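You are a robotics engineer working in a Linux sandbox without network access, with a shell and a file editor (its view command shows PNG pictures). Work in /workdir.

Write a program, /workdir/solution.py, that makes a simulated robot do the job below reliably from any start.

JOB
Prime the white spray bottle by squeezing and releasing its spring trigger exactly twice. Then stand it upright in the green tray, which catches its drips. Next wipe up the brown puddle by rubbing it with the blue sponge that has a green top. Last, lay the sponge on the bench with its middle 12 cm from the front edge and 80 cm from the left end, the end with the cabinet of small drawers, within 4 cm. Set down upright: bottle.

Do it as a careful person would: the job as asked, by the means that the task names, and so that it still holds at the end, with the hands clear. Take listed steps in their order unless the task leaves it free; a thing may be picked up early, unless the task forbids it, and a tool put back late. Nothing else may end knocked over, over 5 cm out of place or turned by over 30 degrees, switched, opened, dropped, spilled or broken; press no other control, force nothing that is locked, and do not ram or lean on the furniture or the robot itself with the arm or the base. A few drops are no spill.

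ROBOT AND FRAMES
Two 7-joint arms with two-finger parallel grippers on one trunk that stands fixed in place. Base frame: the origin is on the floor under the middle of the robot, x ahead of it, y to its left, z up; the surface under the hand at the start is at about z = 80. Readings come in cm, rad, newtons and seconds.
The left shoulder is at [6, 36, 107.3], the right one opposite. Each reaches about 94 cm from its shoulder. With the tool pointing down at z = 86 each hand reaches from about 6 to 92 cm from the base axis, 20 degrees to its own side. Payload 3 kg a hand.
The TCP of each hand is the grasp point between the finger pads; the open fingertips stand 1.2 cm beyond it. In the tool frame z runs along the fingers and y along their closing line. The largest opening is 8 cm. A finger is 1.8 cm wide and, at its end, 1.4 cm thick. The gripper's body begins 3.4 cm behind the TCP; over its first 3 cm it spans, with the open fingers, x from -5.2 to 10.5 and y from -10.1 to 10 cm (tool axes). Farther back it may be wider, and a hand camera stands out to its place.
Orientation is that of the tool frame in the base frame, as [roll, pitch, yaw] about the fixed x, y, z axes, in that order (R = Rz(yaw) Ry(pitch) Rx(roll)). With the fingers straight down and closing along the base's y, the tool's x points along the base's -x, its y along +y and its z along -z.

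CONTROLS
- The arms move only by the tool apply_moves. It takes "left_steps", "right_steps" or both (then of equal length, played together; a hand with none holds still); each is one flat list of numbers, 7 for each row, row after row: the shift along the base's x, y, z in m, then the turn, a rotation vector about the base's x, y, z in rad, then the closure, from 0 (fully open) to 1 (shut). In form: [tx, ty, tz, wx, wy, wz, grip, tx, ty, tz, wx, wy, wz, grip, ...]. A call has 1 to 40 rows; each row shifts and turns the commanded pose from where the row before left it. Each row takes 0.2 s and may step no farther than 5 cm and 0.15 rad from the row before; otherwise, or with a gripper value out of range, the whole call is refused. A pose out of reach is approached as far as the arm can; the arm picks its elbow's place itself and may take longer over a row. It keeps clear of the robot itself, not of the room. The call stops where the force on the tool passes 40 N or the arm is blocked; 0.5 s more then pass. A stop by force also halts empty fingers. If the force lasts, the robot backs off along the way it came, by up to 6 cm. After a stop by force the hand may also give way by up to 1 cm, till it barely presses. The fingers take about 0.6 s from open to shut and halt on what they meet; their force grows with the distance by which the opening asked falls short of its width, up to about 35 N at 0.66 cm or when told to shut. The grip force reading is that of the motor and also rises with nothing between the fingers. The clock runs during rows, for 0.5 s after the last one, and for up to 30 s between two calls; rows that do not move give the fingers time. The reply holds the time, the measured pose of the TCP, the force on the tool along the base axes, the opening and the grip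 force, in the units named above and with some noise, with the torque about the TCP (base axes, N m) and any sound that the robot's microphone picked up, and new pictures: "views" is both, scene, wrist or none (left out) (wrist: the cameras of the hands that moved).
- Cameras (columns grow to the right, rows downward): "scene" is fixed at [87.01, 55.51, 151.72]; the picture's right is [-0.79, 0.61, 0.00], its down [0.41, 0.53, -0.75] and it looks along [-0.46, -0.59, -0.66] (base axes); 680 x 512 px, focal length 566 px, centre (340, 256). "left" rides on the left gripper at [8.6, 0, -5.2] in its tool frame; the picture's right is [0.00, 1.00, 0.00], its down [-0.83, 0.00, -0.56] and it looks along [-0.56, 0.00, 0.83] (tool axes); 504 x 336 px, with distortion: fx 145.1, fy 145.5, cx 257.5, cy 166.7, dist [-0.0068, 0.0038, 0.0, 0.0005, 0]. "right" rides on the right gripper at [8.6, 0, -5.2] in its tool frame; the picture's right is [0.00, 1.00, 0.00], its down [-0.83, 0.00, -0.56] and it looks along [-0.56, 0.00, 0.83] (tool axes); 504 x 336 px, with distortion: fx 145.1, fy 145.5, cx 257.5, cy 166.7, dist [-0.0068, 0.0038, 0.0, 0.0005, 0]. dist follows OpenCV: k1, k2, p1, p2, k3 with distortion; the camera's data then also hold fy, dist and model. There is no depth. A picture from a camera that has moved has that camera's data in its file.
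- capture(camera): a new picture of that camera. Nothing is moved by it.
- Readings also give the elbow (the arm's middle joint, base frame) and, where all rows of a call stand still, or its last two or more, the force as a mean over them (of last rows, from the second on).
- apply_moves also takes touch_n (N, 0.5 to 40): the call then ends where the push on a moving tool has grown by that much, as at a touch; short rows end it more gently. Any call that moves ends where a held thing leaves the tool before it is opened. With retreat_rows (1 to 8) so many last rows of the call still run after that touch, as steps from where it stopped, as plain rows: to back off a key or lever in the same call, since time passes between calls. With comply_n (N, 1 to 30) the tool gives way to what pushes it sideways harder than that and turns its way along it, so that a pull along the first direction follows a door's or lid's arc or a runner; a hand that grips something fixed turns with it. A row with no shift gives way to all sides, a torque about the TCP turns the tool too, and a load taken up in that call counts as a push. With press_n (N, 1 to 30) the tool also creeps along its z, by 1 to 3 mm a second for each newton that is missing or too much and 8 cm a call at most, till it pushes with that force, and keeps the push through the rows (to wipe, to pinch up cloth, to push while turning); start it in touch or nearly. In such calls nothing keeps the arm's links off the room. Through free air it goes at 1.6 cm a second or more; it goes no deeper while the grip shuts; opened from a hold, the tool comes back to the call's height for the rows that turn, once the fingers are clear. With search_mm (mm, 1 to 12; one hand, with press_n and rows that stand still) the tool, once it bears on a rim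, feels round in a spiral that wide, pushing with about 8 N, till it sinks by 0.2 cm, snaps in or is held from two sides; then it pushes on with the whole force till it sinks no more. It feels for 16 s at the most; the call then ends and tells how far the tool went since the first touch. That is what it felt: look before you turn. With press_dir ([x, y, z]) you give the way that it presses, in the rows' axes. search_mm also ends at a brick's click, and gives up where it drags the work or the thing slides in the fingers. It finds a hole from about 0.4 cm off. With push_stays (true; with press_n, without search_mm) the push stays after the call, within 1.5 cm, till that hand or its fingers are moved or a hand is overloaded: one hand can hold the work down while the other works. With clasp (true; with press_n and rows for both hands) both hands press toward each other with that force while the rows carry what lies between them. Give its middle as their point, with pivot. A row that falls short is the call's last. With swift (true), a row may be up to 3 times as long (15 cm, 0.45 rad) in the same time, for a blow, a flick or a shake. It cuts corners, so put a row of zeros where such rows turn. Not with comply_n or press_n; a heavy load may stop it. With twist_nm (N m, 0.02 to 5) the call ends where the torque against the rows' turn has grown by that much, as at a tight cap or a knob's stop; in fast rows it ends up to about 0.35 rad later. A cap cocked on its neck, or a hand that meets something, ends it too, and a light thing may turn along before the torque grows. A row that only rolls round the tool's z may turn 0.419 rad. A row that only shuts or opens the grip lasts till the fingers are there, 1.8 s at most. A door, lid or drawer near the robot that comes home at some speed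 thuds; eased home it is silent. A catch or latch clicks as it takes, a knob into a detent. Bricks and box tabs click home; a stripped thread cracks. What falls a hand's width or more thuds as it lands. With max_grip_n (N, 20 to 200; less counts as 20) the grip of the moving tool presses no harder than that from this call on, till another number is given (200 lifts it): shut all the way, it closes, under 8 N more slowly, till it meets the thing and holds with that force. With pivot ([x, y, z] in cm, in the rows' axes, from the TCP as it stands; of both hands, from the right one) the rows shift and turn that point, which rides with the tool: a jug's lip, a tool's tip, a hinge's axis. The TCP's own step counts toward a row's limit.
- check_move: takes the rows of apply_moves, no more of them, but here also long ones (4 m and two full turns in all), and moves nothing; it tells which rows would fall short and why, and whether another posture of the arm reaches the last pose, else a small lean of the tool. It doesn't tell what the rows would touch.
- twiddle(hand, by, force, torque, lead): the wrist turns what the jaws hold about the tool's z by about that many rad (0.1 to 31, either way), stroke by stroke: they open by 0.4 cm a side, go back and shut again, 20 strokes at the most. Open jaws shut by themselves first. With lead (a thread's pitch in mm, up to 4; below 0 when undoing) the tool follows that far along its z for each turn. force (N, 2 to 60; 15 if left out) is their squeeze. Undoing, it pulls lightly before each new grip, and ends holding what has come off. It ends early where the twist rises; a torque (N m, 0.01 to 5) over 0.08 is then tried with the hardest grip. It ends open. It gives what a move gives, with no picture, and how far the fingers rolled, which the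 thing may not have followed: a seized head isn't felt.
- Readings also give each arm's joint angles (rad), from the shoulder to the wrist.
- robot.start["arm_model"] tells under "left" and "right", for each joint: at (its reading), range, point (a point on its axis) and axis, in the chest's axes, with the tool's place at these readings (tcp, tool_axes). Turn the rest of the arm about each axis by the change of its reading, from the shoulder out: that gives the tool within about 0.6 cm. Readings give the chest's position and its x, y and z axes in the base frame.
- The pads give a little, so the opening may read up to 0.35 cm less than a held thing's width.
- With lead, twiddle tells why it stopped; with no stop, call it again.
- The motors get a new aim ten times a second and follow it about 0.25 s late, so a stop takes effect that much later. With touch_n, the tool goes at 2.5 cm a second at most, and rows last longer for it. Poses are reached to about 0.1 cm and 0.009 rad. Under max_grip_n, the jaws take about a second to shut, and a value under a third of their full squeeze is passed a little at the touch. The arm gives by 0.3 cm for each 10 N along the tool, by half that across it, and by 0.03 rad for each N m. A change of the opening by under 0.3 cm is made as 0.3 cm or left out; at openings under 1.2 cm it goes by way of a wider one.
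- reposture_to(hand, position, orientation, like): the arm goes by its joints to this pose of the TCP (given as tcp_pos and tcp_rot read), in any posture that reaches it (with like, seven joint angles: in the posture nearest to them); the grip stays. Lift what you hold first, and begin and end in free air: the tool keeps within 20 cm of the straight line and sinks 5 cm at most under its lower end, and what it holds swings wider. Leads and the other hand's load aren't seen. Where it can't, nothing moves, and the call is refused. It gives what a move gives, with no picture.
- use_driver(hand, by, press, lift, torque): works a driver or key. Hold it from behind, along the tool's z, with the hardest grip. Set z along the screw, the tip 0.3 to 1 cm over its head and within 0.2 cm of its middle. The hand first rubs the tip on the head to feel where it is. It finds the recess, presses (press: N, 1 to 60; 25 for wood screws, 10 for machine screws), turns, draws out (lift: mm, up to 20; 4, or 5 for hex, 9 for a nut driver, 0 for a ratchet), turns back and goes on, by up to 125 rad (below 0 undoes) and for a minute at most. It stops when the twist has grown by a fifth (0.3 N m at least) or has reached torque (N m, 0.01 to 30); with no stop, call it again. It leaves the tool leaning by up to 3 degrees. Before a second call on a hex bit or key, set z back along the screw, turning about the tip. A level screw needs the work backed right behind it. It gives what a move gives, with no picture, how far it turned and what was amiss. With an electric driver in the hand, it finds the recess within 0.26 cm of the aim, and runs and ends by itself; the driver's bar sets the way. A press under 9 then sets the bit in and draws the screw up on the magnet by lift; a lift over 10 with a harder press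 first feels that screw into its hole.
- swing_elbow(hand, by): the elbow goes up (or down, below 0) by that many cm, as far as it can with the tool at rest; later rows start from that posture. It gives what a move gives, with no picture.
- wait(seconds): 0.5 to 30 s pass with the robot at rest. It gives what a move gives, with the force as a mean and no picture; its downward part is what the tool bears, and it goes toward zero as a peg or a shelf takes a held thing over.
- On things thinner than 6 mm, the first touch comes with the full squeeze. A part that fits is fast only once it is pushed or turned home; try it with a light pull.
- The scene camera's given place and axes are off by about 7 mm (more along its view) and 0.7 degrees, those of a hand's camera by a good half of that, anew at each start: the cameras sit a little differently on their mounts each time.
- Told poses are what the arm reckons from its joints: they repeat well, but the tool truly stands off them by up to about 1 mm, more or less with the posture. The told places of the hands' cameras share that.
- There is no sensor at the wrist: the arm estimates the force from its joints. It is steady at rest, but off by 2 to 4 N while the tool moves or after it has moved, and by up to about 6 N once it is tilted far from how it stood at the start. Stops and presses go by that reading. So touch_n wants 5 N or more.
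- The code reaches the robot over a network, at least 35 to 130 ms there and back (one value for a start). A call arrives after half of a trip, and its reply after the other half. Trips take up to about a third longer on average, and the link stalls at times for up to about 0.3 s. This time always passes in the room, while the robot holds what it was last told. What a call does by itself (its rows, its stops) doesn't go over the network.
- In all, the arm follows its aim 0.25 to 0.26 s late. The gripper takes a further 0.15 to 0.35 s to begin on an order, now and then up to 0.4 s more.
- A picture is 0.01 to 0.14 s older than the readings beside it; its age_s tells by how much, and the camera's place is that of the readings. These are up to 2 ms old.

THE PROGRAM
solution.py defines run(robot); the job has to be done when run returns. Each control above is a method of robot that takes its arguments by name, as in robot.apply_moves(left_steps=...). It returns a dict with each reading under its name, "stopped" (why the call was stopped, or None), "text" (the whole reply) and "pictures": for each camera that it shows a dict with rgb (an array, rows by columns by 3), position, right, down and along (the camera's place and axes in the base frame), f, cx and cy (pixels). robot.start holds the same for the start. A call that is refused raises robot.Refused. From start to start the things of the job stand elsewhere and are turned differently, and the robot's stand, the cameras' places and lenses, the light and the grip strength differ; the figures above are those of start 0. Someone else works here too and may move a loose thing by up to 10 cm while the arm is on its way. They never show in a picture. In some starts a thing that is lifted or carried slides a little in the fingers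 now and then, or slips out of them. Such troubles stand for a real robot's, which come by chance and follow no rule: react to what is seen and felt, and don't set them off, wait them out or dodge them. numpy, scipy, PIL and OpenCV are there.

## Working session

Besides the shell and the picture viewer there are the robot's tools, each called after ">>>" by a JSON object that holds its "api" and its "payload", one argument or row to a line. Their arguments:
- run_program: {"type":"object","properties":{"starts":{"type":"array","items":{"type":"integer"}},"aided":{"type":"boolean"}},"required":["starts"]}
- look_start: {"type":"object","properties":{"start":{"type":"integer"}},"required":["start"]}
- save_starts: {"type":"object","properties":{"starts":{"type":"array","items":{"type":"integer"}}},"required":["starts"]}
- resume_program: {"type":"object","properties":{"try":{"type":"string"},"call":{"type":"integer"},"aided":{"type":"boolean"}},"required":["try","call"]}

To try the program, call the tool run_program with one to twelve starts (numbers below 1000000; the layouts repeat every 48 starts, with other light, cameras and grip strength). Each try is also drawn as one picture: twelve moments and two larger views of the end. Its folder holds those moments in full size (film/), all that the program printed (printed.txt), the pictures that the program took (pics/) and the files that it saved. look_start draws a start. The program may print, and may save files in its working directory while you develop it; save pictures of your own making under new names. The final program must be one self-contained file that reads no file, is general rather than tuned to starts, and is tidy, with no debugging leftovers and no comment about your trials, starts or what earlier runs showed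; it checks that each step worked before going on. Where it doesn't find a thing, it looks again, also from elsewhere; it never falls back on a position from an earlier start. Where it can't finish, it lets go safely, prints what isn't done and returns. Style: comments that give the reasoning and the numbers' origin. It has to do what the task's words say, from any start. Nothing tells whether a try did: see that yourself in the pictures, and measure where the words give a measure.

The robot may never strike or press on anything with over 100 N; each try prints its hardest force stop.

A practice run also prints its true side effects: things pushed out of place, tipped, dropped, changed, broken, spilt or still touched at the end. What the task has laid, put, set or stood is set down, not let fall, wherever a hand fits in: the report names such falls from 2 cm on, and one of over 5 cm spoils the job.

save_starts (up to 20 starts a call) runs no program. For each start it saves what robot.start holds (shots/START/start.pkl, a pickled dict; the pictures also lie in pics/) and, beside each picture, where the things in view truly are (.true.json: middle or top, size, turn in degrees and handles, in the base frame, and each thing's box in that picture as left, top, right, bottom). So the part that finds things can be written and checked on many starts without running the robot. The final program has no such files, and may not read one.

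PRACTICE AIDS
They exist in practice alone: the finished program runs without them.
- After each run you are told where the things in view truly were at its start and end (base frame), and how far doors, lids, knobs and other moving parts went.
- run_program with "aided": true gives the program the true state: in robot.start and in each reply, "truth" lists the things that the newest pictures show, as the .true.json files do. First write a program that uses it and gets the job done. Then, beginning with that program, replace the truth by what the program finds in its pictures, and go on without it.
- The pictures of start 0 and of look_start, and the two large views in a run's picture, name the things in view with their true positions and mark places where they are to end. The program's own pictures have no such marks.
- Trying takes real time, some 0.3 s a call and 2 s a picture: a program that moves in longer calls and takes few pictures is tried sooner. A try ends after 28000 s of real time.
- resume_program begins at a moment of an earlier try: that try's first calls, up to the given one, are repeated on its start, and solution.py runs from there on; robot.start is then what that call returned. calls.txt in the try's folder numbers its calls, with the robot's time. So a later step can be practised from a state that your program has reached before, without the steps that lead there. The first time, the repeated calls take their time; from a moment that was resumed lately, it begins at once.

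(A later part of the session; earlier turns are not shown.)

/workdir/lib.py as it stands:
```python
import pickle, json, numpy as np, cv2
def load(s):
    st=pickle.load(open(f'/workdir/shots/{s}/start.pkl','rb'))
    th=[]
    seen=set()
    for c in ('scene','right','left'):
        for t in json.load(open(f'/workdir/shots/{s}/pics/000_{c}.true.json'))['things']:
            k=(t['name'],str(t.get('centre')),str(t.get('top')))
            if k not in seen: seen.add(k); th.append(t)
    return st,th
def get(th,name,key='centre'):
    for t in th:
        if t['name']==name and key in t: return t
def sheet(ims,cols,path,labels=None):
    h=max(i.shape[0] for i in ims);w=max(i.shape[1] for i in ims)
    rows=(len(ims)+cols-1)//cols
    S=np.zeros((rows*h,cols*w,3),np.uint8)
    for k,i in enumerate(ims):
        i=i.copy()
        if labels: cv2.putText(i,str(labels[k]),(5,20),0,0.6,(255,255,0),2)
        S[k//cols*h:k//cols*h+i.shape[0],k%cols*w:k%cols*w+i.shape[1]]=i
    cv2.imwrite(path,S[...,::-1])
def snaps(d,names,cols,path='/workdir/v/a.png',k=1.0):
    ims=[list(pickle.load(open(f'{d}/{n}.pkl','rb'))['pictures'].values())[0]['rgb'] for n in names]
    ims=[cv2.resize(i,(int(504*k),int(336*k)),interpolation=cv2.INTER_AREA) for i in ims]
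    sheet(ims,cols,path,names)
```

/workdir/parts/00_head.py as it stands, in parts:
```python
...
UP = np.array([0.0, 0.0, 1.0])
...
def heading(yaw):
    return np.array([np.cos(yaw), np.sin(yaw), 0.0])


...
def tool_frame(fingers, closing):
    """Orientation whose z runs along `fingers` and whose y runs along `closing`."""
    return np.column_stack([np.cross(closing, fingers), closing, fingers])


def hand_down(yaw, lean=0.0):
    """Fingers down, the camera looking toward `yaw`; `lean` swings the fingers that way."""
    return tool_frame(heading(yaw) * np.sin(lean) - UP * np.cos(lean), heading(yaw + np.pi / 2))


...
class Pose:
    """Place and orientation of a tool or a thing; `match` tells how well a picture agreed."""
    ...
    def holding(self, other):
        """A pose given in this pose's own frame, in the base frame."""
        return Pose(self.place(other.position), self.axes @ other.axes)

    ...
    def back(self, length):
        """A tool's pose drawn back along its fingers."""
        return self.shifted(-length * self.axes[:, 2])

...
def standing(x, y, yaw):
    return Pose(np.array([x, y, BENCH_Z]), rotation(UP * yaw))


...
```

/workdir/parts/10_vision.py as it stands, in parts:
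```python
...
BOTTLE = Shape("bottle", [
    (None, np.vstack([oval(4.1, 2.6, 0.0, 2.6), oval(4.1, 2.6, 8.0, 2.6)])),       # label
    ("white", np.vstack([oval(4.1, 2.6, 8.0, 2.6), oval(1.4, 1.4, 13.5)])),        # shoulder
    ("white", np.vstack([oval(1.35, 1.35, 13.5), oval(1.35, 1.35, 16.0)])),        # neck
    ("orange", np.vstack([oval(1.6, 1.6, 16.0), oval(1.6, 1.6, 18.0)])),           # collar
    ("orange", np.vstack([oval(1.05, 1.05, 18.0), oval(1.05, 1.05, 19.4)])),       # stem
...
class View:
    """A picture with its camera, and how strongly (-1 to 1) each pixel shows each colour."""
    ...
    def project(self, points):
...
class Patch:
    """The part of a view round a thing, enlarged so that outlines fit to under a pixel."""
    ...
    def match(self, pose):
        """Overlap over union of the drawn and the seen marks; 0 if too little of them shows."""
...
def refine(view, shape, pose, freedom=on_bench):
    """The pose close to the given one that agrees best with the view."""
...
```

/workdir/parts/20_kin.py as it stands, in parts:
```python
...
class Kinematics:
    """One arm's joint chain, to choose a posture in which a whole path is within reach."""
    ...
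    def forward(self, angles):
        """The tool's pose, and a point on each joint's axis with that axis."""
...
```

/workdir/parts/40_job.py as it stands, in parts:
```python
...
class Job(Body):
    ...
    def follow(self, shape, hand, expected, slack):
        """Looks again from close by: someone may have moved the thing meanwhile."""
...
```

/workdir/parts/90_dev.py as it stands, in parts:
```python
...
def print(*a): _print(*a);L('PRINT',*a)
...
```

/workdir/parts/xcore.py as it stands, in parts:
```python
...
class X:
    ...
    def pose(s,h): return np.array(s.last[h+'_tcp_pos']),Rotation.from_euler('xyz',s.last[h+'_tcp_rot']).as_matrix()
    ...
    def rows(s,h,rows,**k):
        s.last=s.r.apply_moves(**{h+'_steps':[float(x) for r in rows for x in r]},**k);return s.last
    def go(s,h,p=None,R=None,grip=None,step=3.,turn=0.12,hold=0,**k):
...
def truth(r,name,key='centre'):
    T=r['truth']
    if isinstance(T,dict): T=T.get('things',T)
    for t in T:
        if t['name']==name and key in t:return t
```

View /workdir/runs/007_start3/film.png

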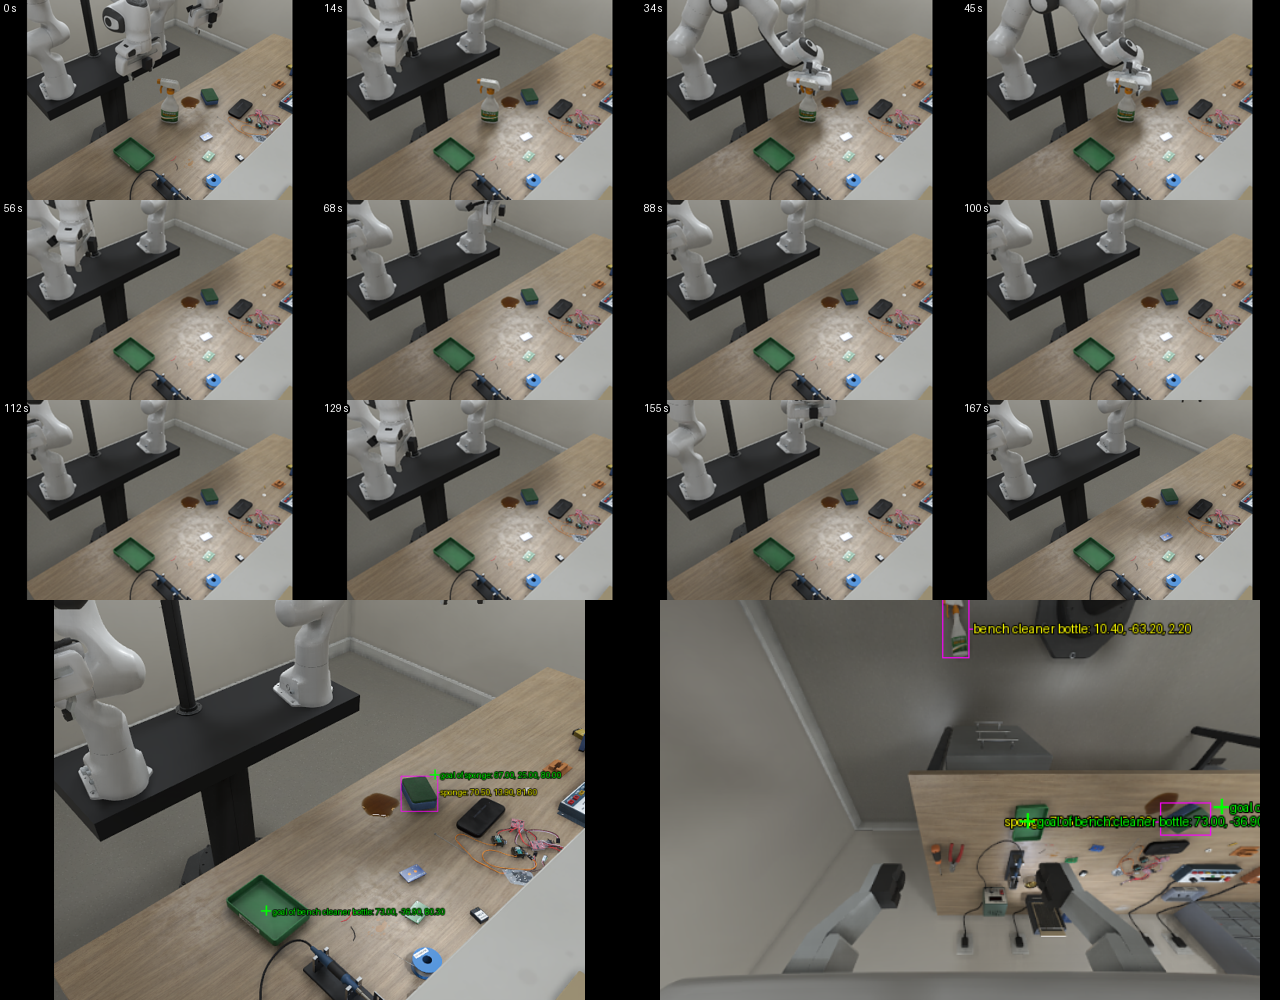

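```bash
cd /workdir && sed -n 1,45p runs/007_start3/calls.txt | cut -c1-200 | tail -16; cat > t1.py <<'E'
import pickle,numpy as np
np.set_printoptions(precision=2,suppress=True,linewidth=200)
src=''.join(open(f'parts/{n}.py').read() for n in('00_head','10_vision','20_kin'))
exec(src)
from lib import *
st,th=load(3)
chest=Pose(np.array(st["chest position"]),np.array(st["chest axes"]).T)
arm=Kinematics(st['arm_model']['right'],chest)
print(st['arm_model']['right'])
a=pickle.load(open('runs/007_start3/p019.pkl','rb'))['state'];b=pickle.load(open('runs/007_start3/p036.pkl','rb'))['state']
qa=np.array(a['right_joint angles']);qb=np.array(b['right_joint angles'])
print(qa,qb)
P=arm.forward(qa)[0]
r,q=arm.follow([P,Pose(np.array([60.6,-4.4,97.7]),P.axes),Pose(np.array([60.6,-4.4,105.9]),P.axes),Pose(np.array([59.3,-6,120]),P.axes)],qa)
print(q)
for s in np.linspace(0,1,11):
    t,p,ax=arm.forward(q+(qb-q)*s)
    print(round(s,1),'tcp',t.position,'z',t.axes[:,2],'elbow',p[3],'wrist',p[4],'fl',p[6])
E
python3 t1.py
```

```text
30 43.9 s apply_moves
31 45.0 s wait
32 47.4 s apply_moves
33 49.0 s apply_moves
34 50.9 s apply_moves
35 53.5 s reposture_to
36 53.6 s capture
37 56.0 s reposture_to
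38 56.1 s capture
39 59.8 s reposture_to
40 59.9 s capture
41 63.1 s reposture_to
42 65.7 s reposture_to
43 65.8 s capture
44 68.2 s reposture_to
45 68.3 s capture
{'at': [0.15499, 0.07767, 0.08186, 1.9251, -0.00698, 1.13883, 0.23998], 'range': [[-2.86234, 2.86234], [-1.72788, 1.72788], [-2.86234, 2.86234], [0.10472, 3.03687], [-2.86234, 2.86234], [-0.57596, 3.12414], [-3.64774, 2.07694]], 'point': [[6.0, -36.0, 0.0], [6.0, -36.0, 0.0], [8.42, -35.62, 31.5], [16.42, -33.69, 30.87], [53.67, -24.65, 22.29], [53.67, -24.65, 22.29], [62.22, -22.57, 11.6]], 'axis': [[0.0, 0.0, 1.0], [-0.1544, 0.988, 0.0], [0.0767, 0.012, 0.997], [-0.2344, 0.9721, 0.0063], [0.8824, 0.2155, -0.4184], [-0.2372, 0.9715, 0.0], [0.0003, 0.0, -1.0]], 'slides': [False, False, False, False, False, False, False], 'tcp': [62.22, -22.57, 1.6], 'tool_axes': [[-1.0, 0.0005, -0.0003], [0.0005, 1.0, 0.0], [0.0003, 0.0, -1.0]]}
[ 0.79  0.6  -0.04  1.79 -1.38  1.51 -0.76] [ 0.22  0.14  0.02  1.56 -0.01  1.44  0.24]
[ 0.87  0.25 -0.    1.76 -1.35  1.7  -1.11]
0.0 tcp [ 59.3  -6.  120. ] z [ 0.6  -0.79 -0.14] elbow [ 16.18 -23.99 135.91] wrist [ 41.01   5.09 126.93] fl [ 53.31   1.87 121.44]
0.1 tcp [ 60.1   -9.03 118.76] z [ 0.51 -0.82 -0.28] elbow [ 16.71 -24.89 136.08] wrist [ 43.5    2.76 128.31] fl [ 55.03  -0.87 121.55]
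0.2 tcp [ 60.63 -11.64 117.67] z [ 0.41 -0.82 -0.41] elbow [ 17.17 -25.81 136.24] wrist [ 45.81   0.26 129.69] fl [ 56.53  -3.49 121.77]
0.3 tcp [ 60.99 -13.84 116.79] z [ 0.31 -0.79 -0.53] elbow [ 17.55 -26.73 136.4 ] wrist [ 47.93  -2.4  131.07] fl [ 57.87  -5.98 122.13]
0.4 tcp [ 61.29 -15.66 116.17] z [ 0.22 -0.73 -0.65] elbow [ 17.86 -27.67 136.56] wrist [ 49.83  -5.21 132.46] fl [ 59.08  -8.36 122.65]
0.5 tcp [ 61.59 -17.13 115.86] z [ 0.14 -0.65 -0.75] elbow [ 18.1  -28.61 136.71] wrist [ 51.51  -8.15 133.84] fl [ 60.2  -10.66 123.36]
0.6 tcp [ 61.98 -18.32 115.91] z [ 0.07 -0.54 -0.84] elbow [ 18.27 -29.54 136.86] wrist [ 52.96 -11.19 135.23] fl [ 61.25 -12.89 124.27]
0.7 tcp [ 62.49 -19.32 116.33] z [ 0.02 -0.42 -0.91] elbow [ 18.36 -30.47 137.01] wrist [ 54.17 -14.32 136.61] fl [ 62.25 -15.11 125.4 ]
0.8 tcp [ 63.15 -20.22 117.16] z [-0.   -0.29 -0.96] elbow [ 18.39 -31.38 137.15] wrist [ 55.13 -17.52 137.99] fl [ 63.2  -17.34 126.74]
0.9 tcp [ 63.96 -21.09 118.4 ] z [-0.01 -0.15 -0.99] elbow [ 18.35 -32.27 137.29] wrist [ 55.85 -20.77 139.37] fl [ 64.08 -19.63 128.29]
1.0 tcp [ 64.91 -22.04 120.06] z [ 0. -0. -1.] elbow [ 18.24 -33.13 137.43] wrist [ 56.31 -24.04 140.74] fl [ 64.89 -22.02 130.06]
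```

```bash
cd /workdir && cat parts/xcore.py | head -60; cat > parts/e4.py <<'E'
def run(robot):
    import pickle
    st0=pickle.load(open('/workdir/shots/3/start.pkl','rb')) if False else None
    def snap(n,cams=('right','scene')):
        for c in cams:
            r=robot.capture(camera=c)
            cv2.imwrite(f's{n}_{c}.png',r['pictures'][c]['rgb'][...,::-1])
        T=r.get('truth') or []
        if isinstance(T,dict):T=T.get('things',T)
        print(n,r['right_tcp_pos'],r['right_force'],r['right_gripper_width'],[(t.get('centre'),t.get('yaw'),t.get('tilt')) for t in T if 'cleaner' in t['name']])
    def grip(c):
        robot.apply_moves(right_steps=[0,0,0,0,0,0,c]*3);robot.wait(seconds=.5)
    snap(0);grip(1.);snap(1);grip(0.);snap(2);grip(1.);snap(3);grip(0.);snap(4)
    d=np.array([60.63-66.56,-4.39+12.27,97.71-96.4])/100
    for k in range(4):
        robot.apply_moves(right_steps=[*(d/12),0,0,0,0.]*3);snap(5+k)
E
cat parts/00_head.py parts/e4.py > solution.py
```

```text
import numpy as np, cv2, pickle
from scipy.spatial.transform import Rotation
UP=np.array([0,0,1.0])
def rot(v): return Rotation.from_rotvec(v).as_matrix()
def rotvec(R): return Rotation.from_matrix(R).as_rotvec()
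def heading(a): return np.array([np.cos(a),np.sin(a),0.0])
def frame(z,y):
    z=z/np.linalg.norm(z); y=y-z*(y@z); y=y/np.linalg.norm(y)
    return np.column_stack([np.cross(y,z),y,z])
class Chain:
    def __init__(s,model,chest):
        s.at=np.array(model['at']);s.lo,s.hi=np.array(model['range']).T
        s.pt=np.array(model['point'])+chest;s.ax=np.array(model['axis']);s.ax/=np.linalg.norm(s.ax,axis=1)[:,None]
        s.tcp=np.array(model['tcp'])+chest;s.R=Rotation.from_matrix(np.array(model['tool_axes']).T).as_matrix()
    def fk(s,q):
        R=np.eye(3);t=np.zeros(3);P=[];A=[]
        T=rot(s.ax*(q-s.at)[:,None])
        for p,a,r in zip(s.pt,s.ax,T):
            P.append(R@p+t);A.append(R@a);t=t+R@(p-r@p);R=R@r
        return R@s.tcp+t,R@s.R,np.array(P),np.array(A)
    def ik(s,p,R,q,it=60,m=0.1):
        q=np.array(q,float)
        for _ in range(it):
            p0,R0,P,A=s.fk(q)
            e=np.r_[(p-p0)/30,rotvec(R@R0.T)]
            if np.abs(e).max()<2e-3: return q
            J=np.vstack([np.cross(A,p0-P).T/30,A.T])
            d=J.T@np.linalg.solve(J@J.T+0.003*np.eye(6),e)
            d*=min(1,0.5/np.abs(d).max())
            q=np.clip(q+d,s.lo+m,s.hi-m)
class X:
    def __init__(s,robot):
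        s.r=robot;s.last=robot.start;s.grip={'left':0.,'right':0.};s.n=0
    def pose(s,h): return np.array(s.last[h+'_tcp_pos']),Rotation.from_euler('xyz',s.last[h+'_tcp_rot']).as_matrix()
    def log(s,h,tag=''):
        L=s.last;print(tag,'t',L['t'],L[h+'_tcp_pos'],L[h+'_tcp_rot'],'F',L[h+'_force'],'T',L[h+'_torque'],'w',L[h+'_gripper_width'],'g',L[h+'_grip_force'],'stop',L['stopped'],'q',L[h+'_joint angles'])
    def rows(s,h,rows,**k):
        s.last=s.r.apply_moves(**{h+'_steps':[float(x) for r in rows for x in r]},**k);return s.last
    def go(s,h,p=None,R=None,grip=None,step=3.,turn=0.12,hold=0,**k):
        p0,R0=s.pose(h)
        if grip is not None:s.grip[h]=grip
        d=np.zeros(3) if p is None else np.array(p)-p0;w=np.zeros(3) if R is None else rotvec(R@R0.T)
        n=int(max(1,np.ceil(np.linalg.norm(d)/step),np.ceil(np.linalg.norm(w)/turn)))
        rows=[[*(d/n/100),*(w/n),s.grip[h]]]*n+[[0]*6+[s.grip[h]]]*hold
        for i in range(0,len(rows),40):
            s.rows(h,rows[i:i+40],**k)
            if s.last['stopped']:break
        return s.last
    def snap(s,c,tag):
        r=s.r.capture(camera=c);s.n+=1
        pickle.dump(r,open(f'{tag}.pkl','wb'));return r
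def truth(r,name,key='centre'):
    T=r['truth']
    if isinstance(T,dict): T=T.get('things',T)
    for t in T:
        if t['name']==name and key in t:return t
```

>>> {"api": "resume_program", "payload": {
  "try": "007_start3",
  "call": 21,
  "aided": true
}}

```text
start 3: the program crashed; ended at 32 s after 2 calls; force stops 0; side effects: sponge was laid on the spill, not wiped over it; picture: runs/008_start3/film.png
truly, at the start (base frame, cm): bench cleaner bottle trigger middle [64.5, -13.6, 98.0], turned to -0.0 degrees (shut 0.0, open 20.0); bench cleaner bottle middle [67.0, -11.8, 91.2], turned 36.0 degrees; passed parts tray top [73.0, -36.9, 80.3], turned 4.0 degrees; sponge middle [70.5, 13.9, 81.6]; workbench front strip top [67.5, 15.0, 80.0], turned -90.0 degrees; passed parts tray middle [73.0, -36.9, 81.1], turned 4.0 degrees; splitter board middle [86.5, -7.5, 80.4], turned -102.0 degrees; power bank middle [86.1, 18.7, 80.7], turned -85.0 degrees; splitter board middle [94.0, -15.0, 80.4], turned -82.0 degrees; soldering iron middle [97.3, -38.0, 84.0], turned -90.0 degrees; cable tie middle [86.6, 6.5, 80.2], turned 91.0 degrees
truly, at the end (base frame, cm): bench cleaner bottle trigger middle [64.5, -13.6, 98.0], turned to -0.0 degrees (shut 0.0, open 20.0); bench cleaner bottle middle [67.0, -11.8, 91.2], turned 36.0 degrees; passed parts tray top [73.0, -36.9, 80.3], turned 4.0 degrees; sponge middle [70.5, 13.9, 81.6]; workbench front strip top [67.5, 15.0, 80.0], turned -90.0 degrees; splitter board middle [86.5, -7.5, 80.4], turned -102.0 degrees; passed parts tray middle [73.0, -36.9, 81.1], turned 4.0 degrees; cable tie middle [86.6, 6.5, 80.2], turned 91.0 degrees; splitter board middle [94.0, -15.0, 80.4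], turned -82.0 degrees; servo lead middle [91.7, 8.7, 80.3]; soldering iron middle [97.3, -38.0, 84.0], turned -90.0 degrees; power bank middle [86.1, 18.7, 80.7], turned -85.0 degrees; radio receiver middle [103.0, -6.5, 80.5], turned -102.0 degrees; solder reel middle [101.7, -23.9, 81.2], turned -100.0 degrees; number two micro servo middle [93.5, 14.8, 80.6], turned -39.0 degrees; servo lead middle [98.4, 10.8, 80.4]
truly, parts that move: bench cleaner bottle trigger turns from 0 (shut) to 20 (open) degrees: -0 at the start, -0 to -0 on the way, -0 at the end
Traceback (most recent call last):
  File "solution.py", line 141, in run
    snap(0);grip(1.);snap(1);grip(0.);snap(2);grip(1.);snap(3);grip(0.);snap(4)
    ~~~~^^^
  File "solution.py", line 138, in snap
    print(n,r['right_tcp_pos'],r['right_force'],r['right_gripper_width'],[(t.get('centre'),t.get('yaw'),t.get('tilt')) for t in T if 'cleaner' in t['name']])
            ~^^^^^^^^^^^^^^^^^
KeyError: 'right_tcp_pos'
```

```bash
cd /workdir && cat > parts/e4.py <<'E'
def run(robot):
    S={'s':robot.start}
    def snap(n,cams=('right','scene','left')):
        for c in cams:
            r=robot.capture(camera=c)
            cv2.imwrite(f's{n}_{c}.png',r['pictures'][c]['rgb'][...,::-1])
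            if c=='scene': T=r.get('truth') or []
        if isinstance(T,dict):T=T.get('things',T)
        r=S['s']
        print(n,r['right_tcp_pos'],r['right_force'],r['right_gripper_width'],[(t.get('centre'),t.get('yaw'),t.get('tilt')) for t in T if 'cleaner' in t['name']])
    def grip(c):
        robot.apply_moves(right_steps=[0,0,0,0,0,0,c]*3);S['s']=robot.wait(seconds=.5)
    robot.reposture_to(hand='left',position=[78,14,112],orientation=Rotation.from_matrix(hand_down(-1.9,0.3)).as_euler('xyz').tolist())
    robot.apply_moves(left_steps=[-.005,-.03,-.02,0,0,0,0]*5)
    snap(0);grip(1.);snap(1);grip(0.);snap(2);grip(1.);snap(3);grip(0.);snap(4)
    d=np.array([60.63-66.56,-4.39+12.27,97.71-96.4])/100
    for k in range(4):
        S['s']=robot.apply_moves(right_steps=[*(d/12),0,0,0,0.]*3);snap(5+k)
E
cat parts/00_head.py parts/e4.py > solution.py
```

```text
(no output)
```

>>> {"api": "resume_program", "payload": {
  "try": "007_start3",
  "call": 21,
  "aided": true
}}

```text
start 3: the program ran to its end; ended at 56 s after 41 calls; force stops 0; side effects: sprayer is still touched; sponge was laid on the spill, not wiped over it; picture: runs/009_start3/film.png
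truly, at the start (base frame, cm): bench cleaner bottle trigger middle [64.5, -13.6, 98.0], turned to -0.0 degrees (shut 0.0, open 20.0); bench cleaner bottle middle [67.0, -11.8, 91.2], turned 36.0 degrees; passed parts tray top [73.0, -36.9, 80.3], turned 4.0 degrees; sponge middle [70.5, 13.9, 81.6]; workbench front strip top [67.5, 15.0, 80.0], turned -90.0 degrees; passed parts tray middle [73.0, -36.9, 81.1], turned 4.0 degrees; splitter board middle [86.5, -7.5, 80.4], turned -102.0 degrees; power bank middle [86.1, 18.7, 80.7], turned -85.0 degrees; splitter board middle [94.0, -15.0, 80.4], turned -82.0 degrees; soldering iron middle [97.3, -38.0, 84.0], turned -90.0 degrees; cable tie middle [86.6, 6.5, 80.2], turned 91.0 degrees
truly, at the end (base frame, cm): bench cleaner bottle trigger middle [64.7, -8.7, 97.9], turned to -0.0 degrees (shut 0.0, open 20.0); bench cleaner bottle middle [64.5, -5.0, 91.4], turned 91.0 degrees; passed parts tray top [73.0, -36.9, 80.3], turned 4.0 degrees; sponge middle [70.5, 13.9, 81.6]; splitter board middle [86.5, -7.5, 80.4], turned -102.0 degrees; cable tie middle [86.6, 6.5, 80.2], turned 91.0 degrees; servo lead middle [91.7, 8.7, 80.3]; power bank middle [86.1, 18.7, 80.7], turned -85.0 degrees; splitter board middle [94.0, -15.0, 80.4], turned -82.0 degrees; number two micro servo middle [93.5, 14.8, 80.6], turned -39.0 degrees; servo lead middle [98.4, 10.8, 80.4]; motor wire middle [92.1, 18.9, 80.3]; motor wire middle [92.8, 19.1, 80.4]; number two servo plug middle [100.4, 8.6, 80.1], turned -28.0 degrees; radio receiver middle [103.0, -6.5, 80.5], turned -102.0 degrees; number one micro servo middle [98.7, 14.9, 80.6], turned -40.0 degrees
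truly, parts that move: bench cleaner bottle trigger turns from 0 (shut) to 20 (open) degrees: -0 at the start, -0 to 20 on the way, -0 at the end
0 [66.6, -12.29, 96.36] [-0.7, 1.3, 1.6] 8.0 [([64.5, -13.6, 98.0], None, None), ([67.0, -11.8, 91.2], 36.0, 0)]
1 [66.6, -12.22, 96.37] [1.3, 1.0, 0.5] 5.11 [([64.8, -13.4, 98.2], None, None), ([66.4, -12.2, 91.4], 36.0, 2)]
2 [66.6, -12.23, 96.36] [0.2, -0.2, 0.2] 8.0 [([63.9, -14.1, 98.1], None, None), ([66.3, -12.4, 91.3], 36.0, 1)]
3 [66.58, -12.24, 96.39] [1.0, -0.1, 1.1] 4.97 [([64.8, -13.4, 98.6], None, None), ([66.0, -12.5, 91.6], 36.0, 6)]
4 [66.57, -12.24, 96.4] [0.6, -0.2, 1.3] 7.97 [([64.0, -14.2, 98.5], None, None), ([66.0, -12.6, 91.5], 37.0, 5)]
5 [65.12, -10.29, 96.7] [0.0, -0.1, 1.0] 7.96 [([62.6, -12.3, 98.5], None, None), ([65.1, -11.4, 91.5], 35.0, 8)]
6 [63.61, -8.33, 96.97] [0.3, -0.5, -1.1] 7.96 [([61.1, -10.3, 98.1], None, None), ([64.3, -9.6, 91.4], 35.0, 11)]
7 [62.2, -6.33, 97.32] [0.2, -0.7, -1.5] 7.96 [([66.4, -10.7, 98.0], None, None), ([65.8, -7.5, 91.3], 94.0, 3)]
8 [60.75, -4.32, 97.65] [-0.3, -0.1, -0.5] 7.96 [([64.7, -8.7, 97.9], None, None), ([64.5, -5.0, 91.4], 91.0, 5)]
```

```bash
cd /workdir && python3 -c "
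from lib import *
ims=[cv2.imread(f'runs/009_start3/s{n}_right.png')[...,::-1] for n in range(9)]
sheet(ims,3,'v/a.png',list(range(9)))
ims=[cv2.resize(cv2.imread(f'runs/009_start3/s{n}_scene.png')[130:330,280:480,::-1],None,fx=2,fy=2) for n in range(9)]
sheet(ims,3,'v/b.png',list(range(9)))
"
```

```text
(no output)
```

View /workdir/v/a.png

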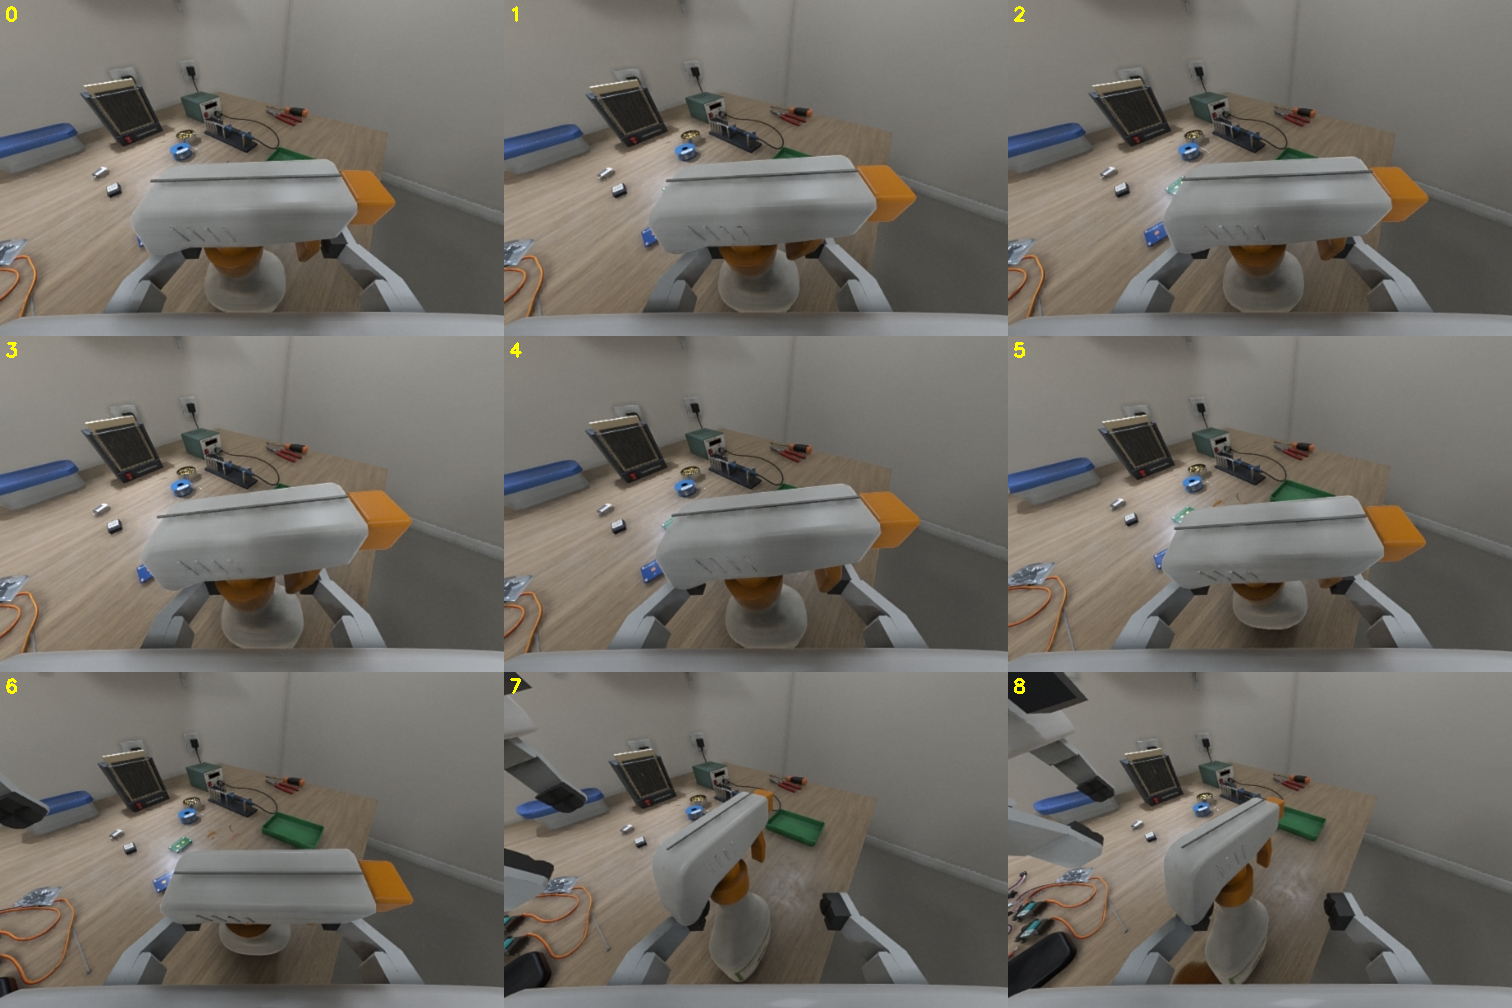

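View /workdir/v/b.png

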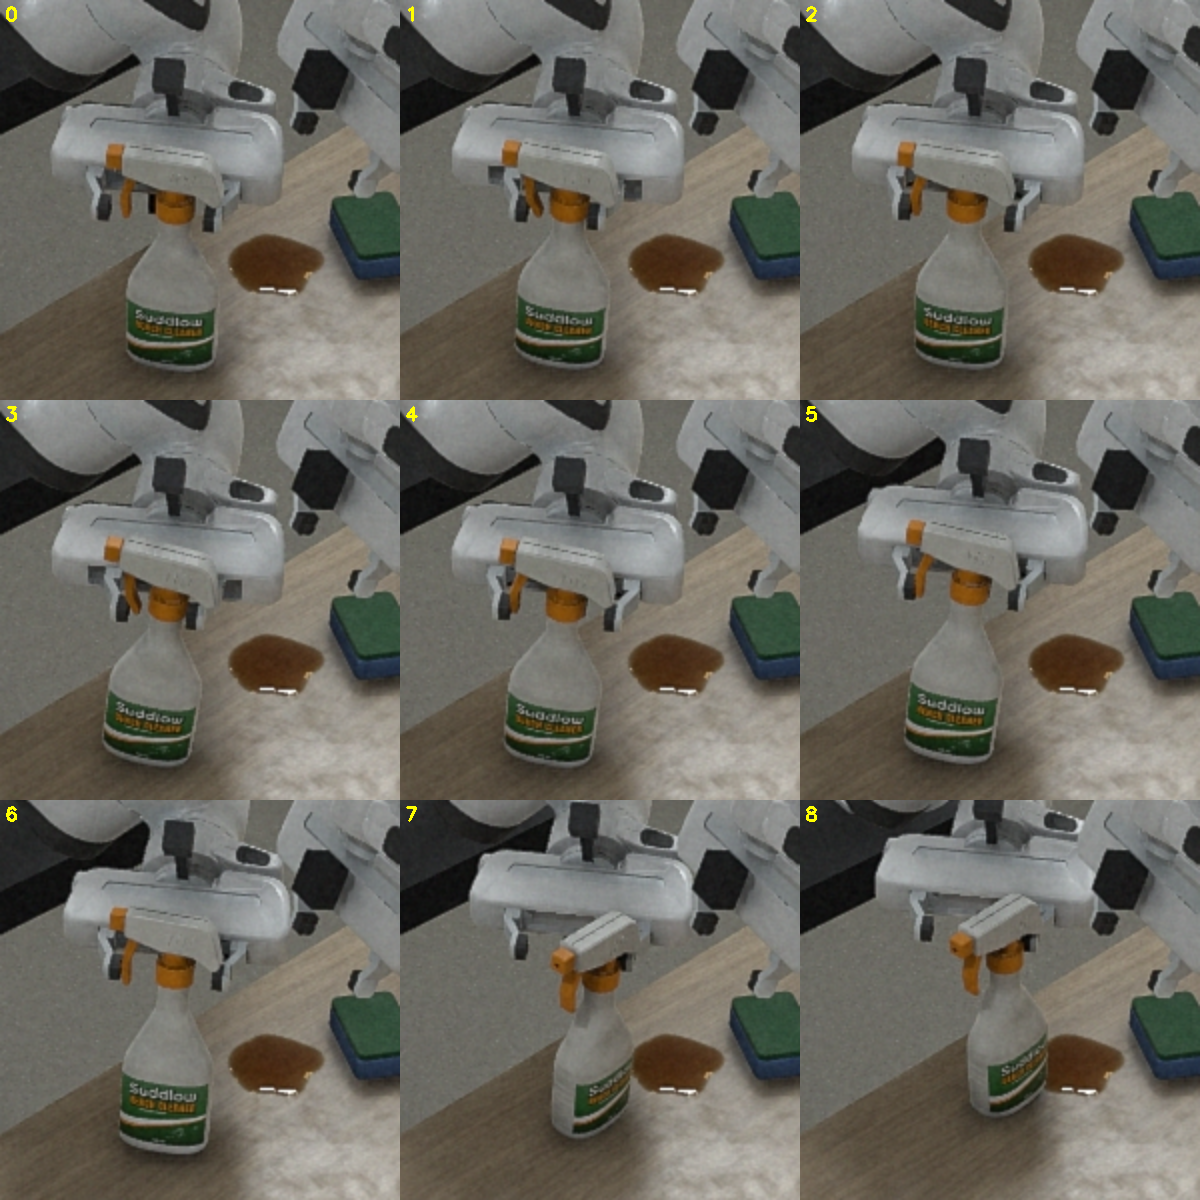

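```bash
cd /workdir && cat > parts/e5.py <<'E'
np.set_printoptions(precision=2,suppress=True,linewidth=200)
def run(robot):
    X_=X(robot);h='right'
    def bot():
        r=robot.capture(camera='scene');t=truth(r,'bench cleaner bottle')
        a=np.radians(t['yaw']+180);c=np.array(t['centre'])-.85*heading(a);c[2]-=11.25
        return c,a,t['tilt']
    def goto(c,a,x,z,back=0.35):
        B=standing(c[0],c[1],a)
        R=X_.pose(h)[1];side=np.sign(R[:,2]@B.axes[:,1]);roll=np.sign(R[:,1]@B.axes[:,0])
        f=np.array([0,side*np.cos(.14),-np.sin(.14)])
        P=B.holding(Pose(np.array([x,0,z]),tool_frame(f,np.array([roll,0.,0])))).back(back)
        X_.go(h,P.position,P.axes,step=.4,hold=1);return P
    def grip(w,shift=None,**k):
        X_.grip[h]=1-w/8;g=X_.grip[h]
        if shift is None: X_.rows(h,[[0]*6+[g]]*3,**k)
        else: X_.rows(h,[[*(shift/300),0,0,0,g]]*3+[[0]*6+[g]]*3,**k)
        hd=X_.last.get('heard');X_.last=robot.wait(seconds=.5)
        return X_.last[h+'_gripper_width'],X_.last[h+'_grip_force'],hd,X_.last.get('heard')
    for z,x,w,mg in TRIALS:
        c,a,t=bot();goto(c,a,1.55,z)
        if x<1.25: grip(6.9);P=X_.pose(h)[0];r=grip(w,(x-1.55)*heading(a),max_grip_n=mg)
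        else: goto(c,a,x,z);r=grip(w,max_grip_n=mg)
        c1,a1,t1=bot()
        r2=grip(8.,(1.55-x)*heading(a) if x<1.25 else None)
        c2,a2,t2=bot();B=standing(0,0,a).axes
        print(f'z{z} x{x} w{w} F{mg}',r,'closed',(c1-c)@B,round(np.degrees(a1-a)),t1,'open',(c2-c)@B,round(np.degrees(a2-a)),t2,r2[2:])
TRIALS=[(16.4,1.3,0,200),(16.4,1.3,0,20),(16.0,1.3,0,200),(16.0,1.3,0,20),(15.6,1.3,0,200),(15.6,1.3,0,20),(15.2,1.3,0,20),(16.0,.9,0,20),(16.0,.6,0,20),(15.6,.9,0,20),(15.6,.5,0,20),(15.6,.5,0,200)]
E
cat parts/xcore.py parts/00_head.py parts/e5.py > solution.py
```

```text
(no output)
```

>>> {"api": "resume_program", "payload": {
  "try": "007_start3",
  "call": 21,
  "aided": true
}}

```text
start 3: the program ran to its end; ended at 145 s after 113 calls; force stops 0; side effects: sponge was laid on the spill, not wiped over it; picture: runs/010_start3/film.png
truly, at the start (base frame, cm): bench cleaner bottle trigger middle [64.5, -13.6, 98.0], turned to -0.0 degrees (shut 0.0, open 20.0); bench cleaner bottle middle [67.0, -11.8, 91.2], turned 36.0 degrees; passed parts tray top [73.0, -36.9, 80.3], turned 4.0 degrees; sponge middle [70.5, 13.9, 81.6]; workbench front strip top [67.5, 15.0, 80.0], turned -90.0 degrees; passed parts tray middle [73.0, -36.9, 81.1], turned 4.0 degrees; splitter board middle [86.5, -7.5, 80.4], turned -102.0 degrees; power bank middle [86.1, 18.7, 80.7], turned -85.0 degrees; splitter board middle [94.0, -15.0, 80.4], turned -82.0 degrees; soldering iron middle [97.3, -38.0, 84.0], turned -90.0 degrees; cable tie middle [86.6, 6.5, 80.2], turned 91.0 degrees
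truly, at the end (base frame, cm): bench cleaner bottle trigger middle [56.1, -17.5, 98.0], turned to -0.0 degrees (shut 0.0, open 20.0); bench cleaner bottle middle [58.7, -15.9, 91.2], turned 31.0 degrees; passed parts tray top [73.0, -36.9, 80.3], turned 4.0 degrees; sponge middle [70.5, 13.9, 81.6]; workbench front strip top [67.5, 15.0, 80.0], turned -90.0 degrees; passed parts tray middle [73.0, -36.9, 81.1], turned 4.0 degrees; splitter board middle [86.5, -7.5, 80.4], turned -102.0 degrees; cable tie middle [86.6, 6.5, 80.2], turned 91.0 degrees; splitter board middle [94.0, -15.0, 80.4], turned -82.0 degrees; soldering iron middle [97.3, -38.0, 84.0], turned -90.0 degrees; servo lead middle [91.7, 8.7, 80.3]
truly, parts that move: bench cleaner bottle trigger turns from 0 (shut) to 20 (open) degrees: -0 at the start, -0 to 20 on the way, -0 at the end
z16.4 x1.3 w0 F200 (5.13, 39.3, 'click', None) closed [ 0.58 -0.04  0.2 ] -1 2 open [ 0.72 -0.01  0.1 ] -1 1 (None, None)
z16.4 x1.3 w0 F20 (5.13, 18.6, 'click', None) closed [ 0.66 -0.1   0.1 ] 0 3 open [ 0.88 -0.13  0.  ] 0 2 (None, None)
z16.0 x1.3 w0 F200 (4.93, 38.8, 'click', None) closed [ 0.75 -0.16  0.1 ] 0 3 open [ 0.88 -0.13  0.1 ] 0 2 (None, None)
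z16.0 x1.3 w0 F20 (4.91, 18.6, 'click', None) closed [ 0.66 -0.08  0.  ] -1 3 open [ 1.02 -0.09 -0.1 ] -1 2 (None, None)
z15.6 x1.3 w0 F200 (4.8, 38.9, 'click', None) closed [ 0.67 -0.09  0.  ] 0 1 open [ 0.89 -0.12  0.  ] 0 1 (None, None)
z15.6 x1.3 w0 F20 (4.78, 19.0, 'click', None) closed [ 0.58 -0.03  0.  ] 0 1 open [ 0.44 -0.06 -0.1 ] 0 0 (None, None)
z15.2 x1.3 w0 F20 (4.3, 18.5, 'click', None) closed [ 0.58 -0.02  0.1 ] -1 1 open [ 0.89 -0.1   0.1 ] -1 0 (None, None)
z16.0 x0.9 w0 F20 (4.99, 18.3, 'click', None) closed [ 0.22 -0.03  0.1 ] 0 2 open [ 0.61 -0.16 -0.1 ] 0 0 (None, None)
z16.0 x0.6 w0 F20 (4.93, 18.5, 'click', None) closed [0.  0.  0.2] 0 3 open [ 0.53 -0.09  0.  ] -1 0 (None, None)
z15.6 x0.9 w0 F20 (4.8, 17.8, 'click', None) closed [0.28 0.06 0.1 ] 0 1 open [ 0.67 -0.06  0.  ] 0 0 (None, None)
z15.6 x0.5 w0 F20 (4.71, 18.2, 'click', None) closed [ 0.08 -0.05  0.2 ] 0 3 open [ 0.75 -0.12  0.  ] 0 0 (None, None)
z15.6 x0.5 w0 F200 (4.69, 36.3, 'click', None) closed [0.   0.01 0.2 ] -1 3 open [ 0.89 -0.07  0.  ] -1 0 (None, None)
```

```bash
cd /workdir && cat > t2.py <<'E'
import pickle,numpy as np
np.set_printoptions(precision=2,suppress=True,linewidth=200)
exec(''.join(open(f'parts/{n}.py').read() for n in('00_head','10_vision')))
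from lib import *
ims=[]
for n in (8,10,12):
    d=pickle.load(open(f'runs/007_start3/p{n:03d}.pkl','rb'))
    v=View(d['pic'],d['grey'],d['mount'])
    T=standing(67.69,-11.3,np.radians(216))
    f=refine(v,BOTTLE,T);print(f.position,np.degrees(f.yaw),f.match,Patch(v,BOTTLE,T,1.5,260).match(T))
    c=v.project(T.position+UP*12).astype(int)
    im=d['pic']['rgb'];x0,y0=max(c[0]-50,0),max(c[1]-50,0)
    crop=lambda a:cv2.resize(a[y0:y0+100,x0:x0+100],(400,400),interpolation=cv2.INTER_NEAREST)
    ims+= [crop(im),crop(np.dstack([v.colours['orange']>0,v.colours['white']>0,v.colours['white']>0]).astype(np.uint8)*255)]
sheet(ims[::2]+ims[1::2],3,'v/a.png')
for s in range(48):
    st,th=load(s);b=get(th,'bench cleaner bottle');w=get(th,'workbench front strip','top');t=get(th,'passed parts tray');sp=get(th,'sponge')
    if w: print(s,round(b['centre'][0]-w['top'][0]+12.5,1),round(t['centre'][0]-w['top'][0]+12.5,1),end=' | ')
E
python3 t2.py
```

```text
[ 67.78 -11.32  80.  ] -143.5940949524964 0.6606060606060606 0.6467091295116772
[ 67.7  -11.43  80.  ] -142.5700681145138 0.7438825448613376 0.7157244220645457
[ 67.65 -11.29  80.  ] -141.94036083633435 0.7113650030066145 0.7148897614013893
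0 5.3 8.5 | 1 9.7 16.1 | 2 22.3 11.8 | 3 12.0 18.0 | 4 4.5 14.6 | 5 17.2 7.3 | 6 4.2 20.6 | 7 2.7 15.6 | 8 9.5 16.0 | 9 10.2 6.8 | 10 16.2 6.8 | 11 8.1 18.1 | 12 19.6 11.8 | 13 23.9 12.3 | 14 20.9 10.1 | 15 11.1 10.7 | 16 24.7 17.1 | 17 22.3 9.6 | 18 7.9 12.6 | 19 6.8 9.7 | Traceback (most recent call last):
  File "/workdir/t2.py", line 18, in <module>
    if w: print(s,round(b['centre'][0]-w['top'][0]+12.5,1),round(t['centre'][0]-w['top'][0]+12.5,1),end=' | ')
                                                                 ~^^^^^^^^^^
TypeError: 'NoneType' object is not subscriptable
```

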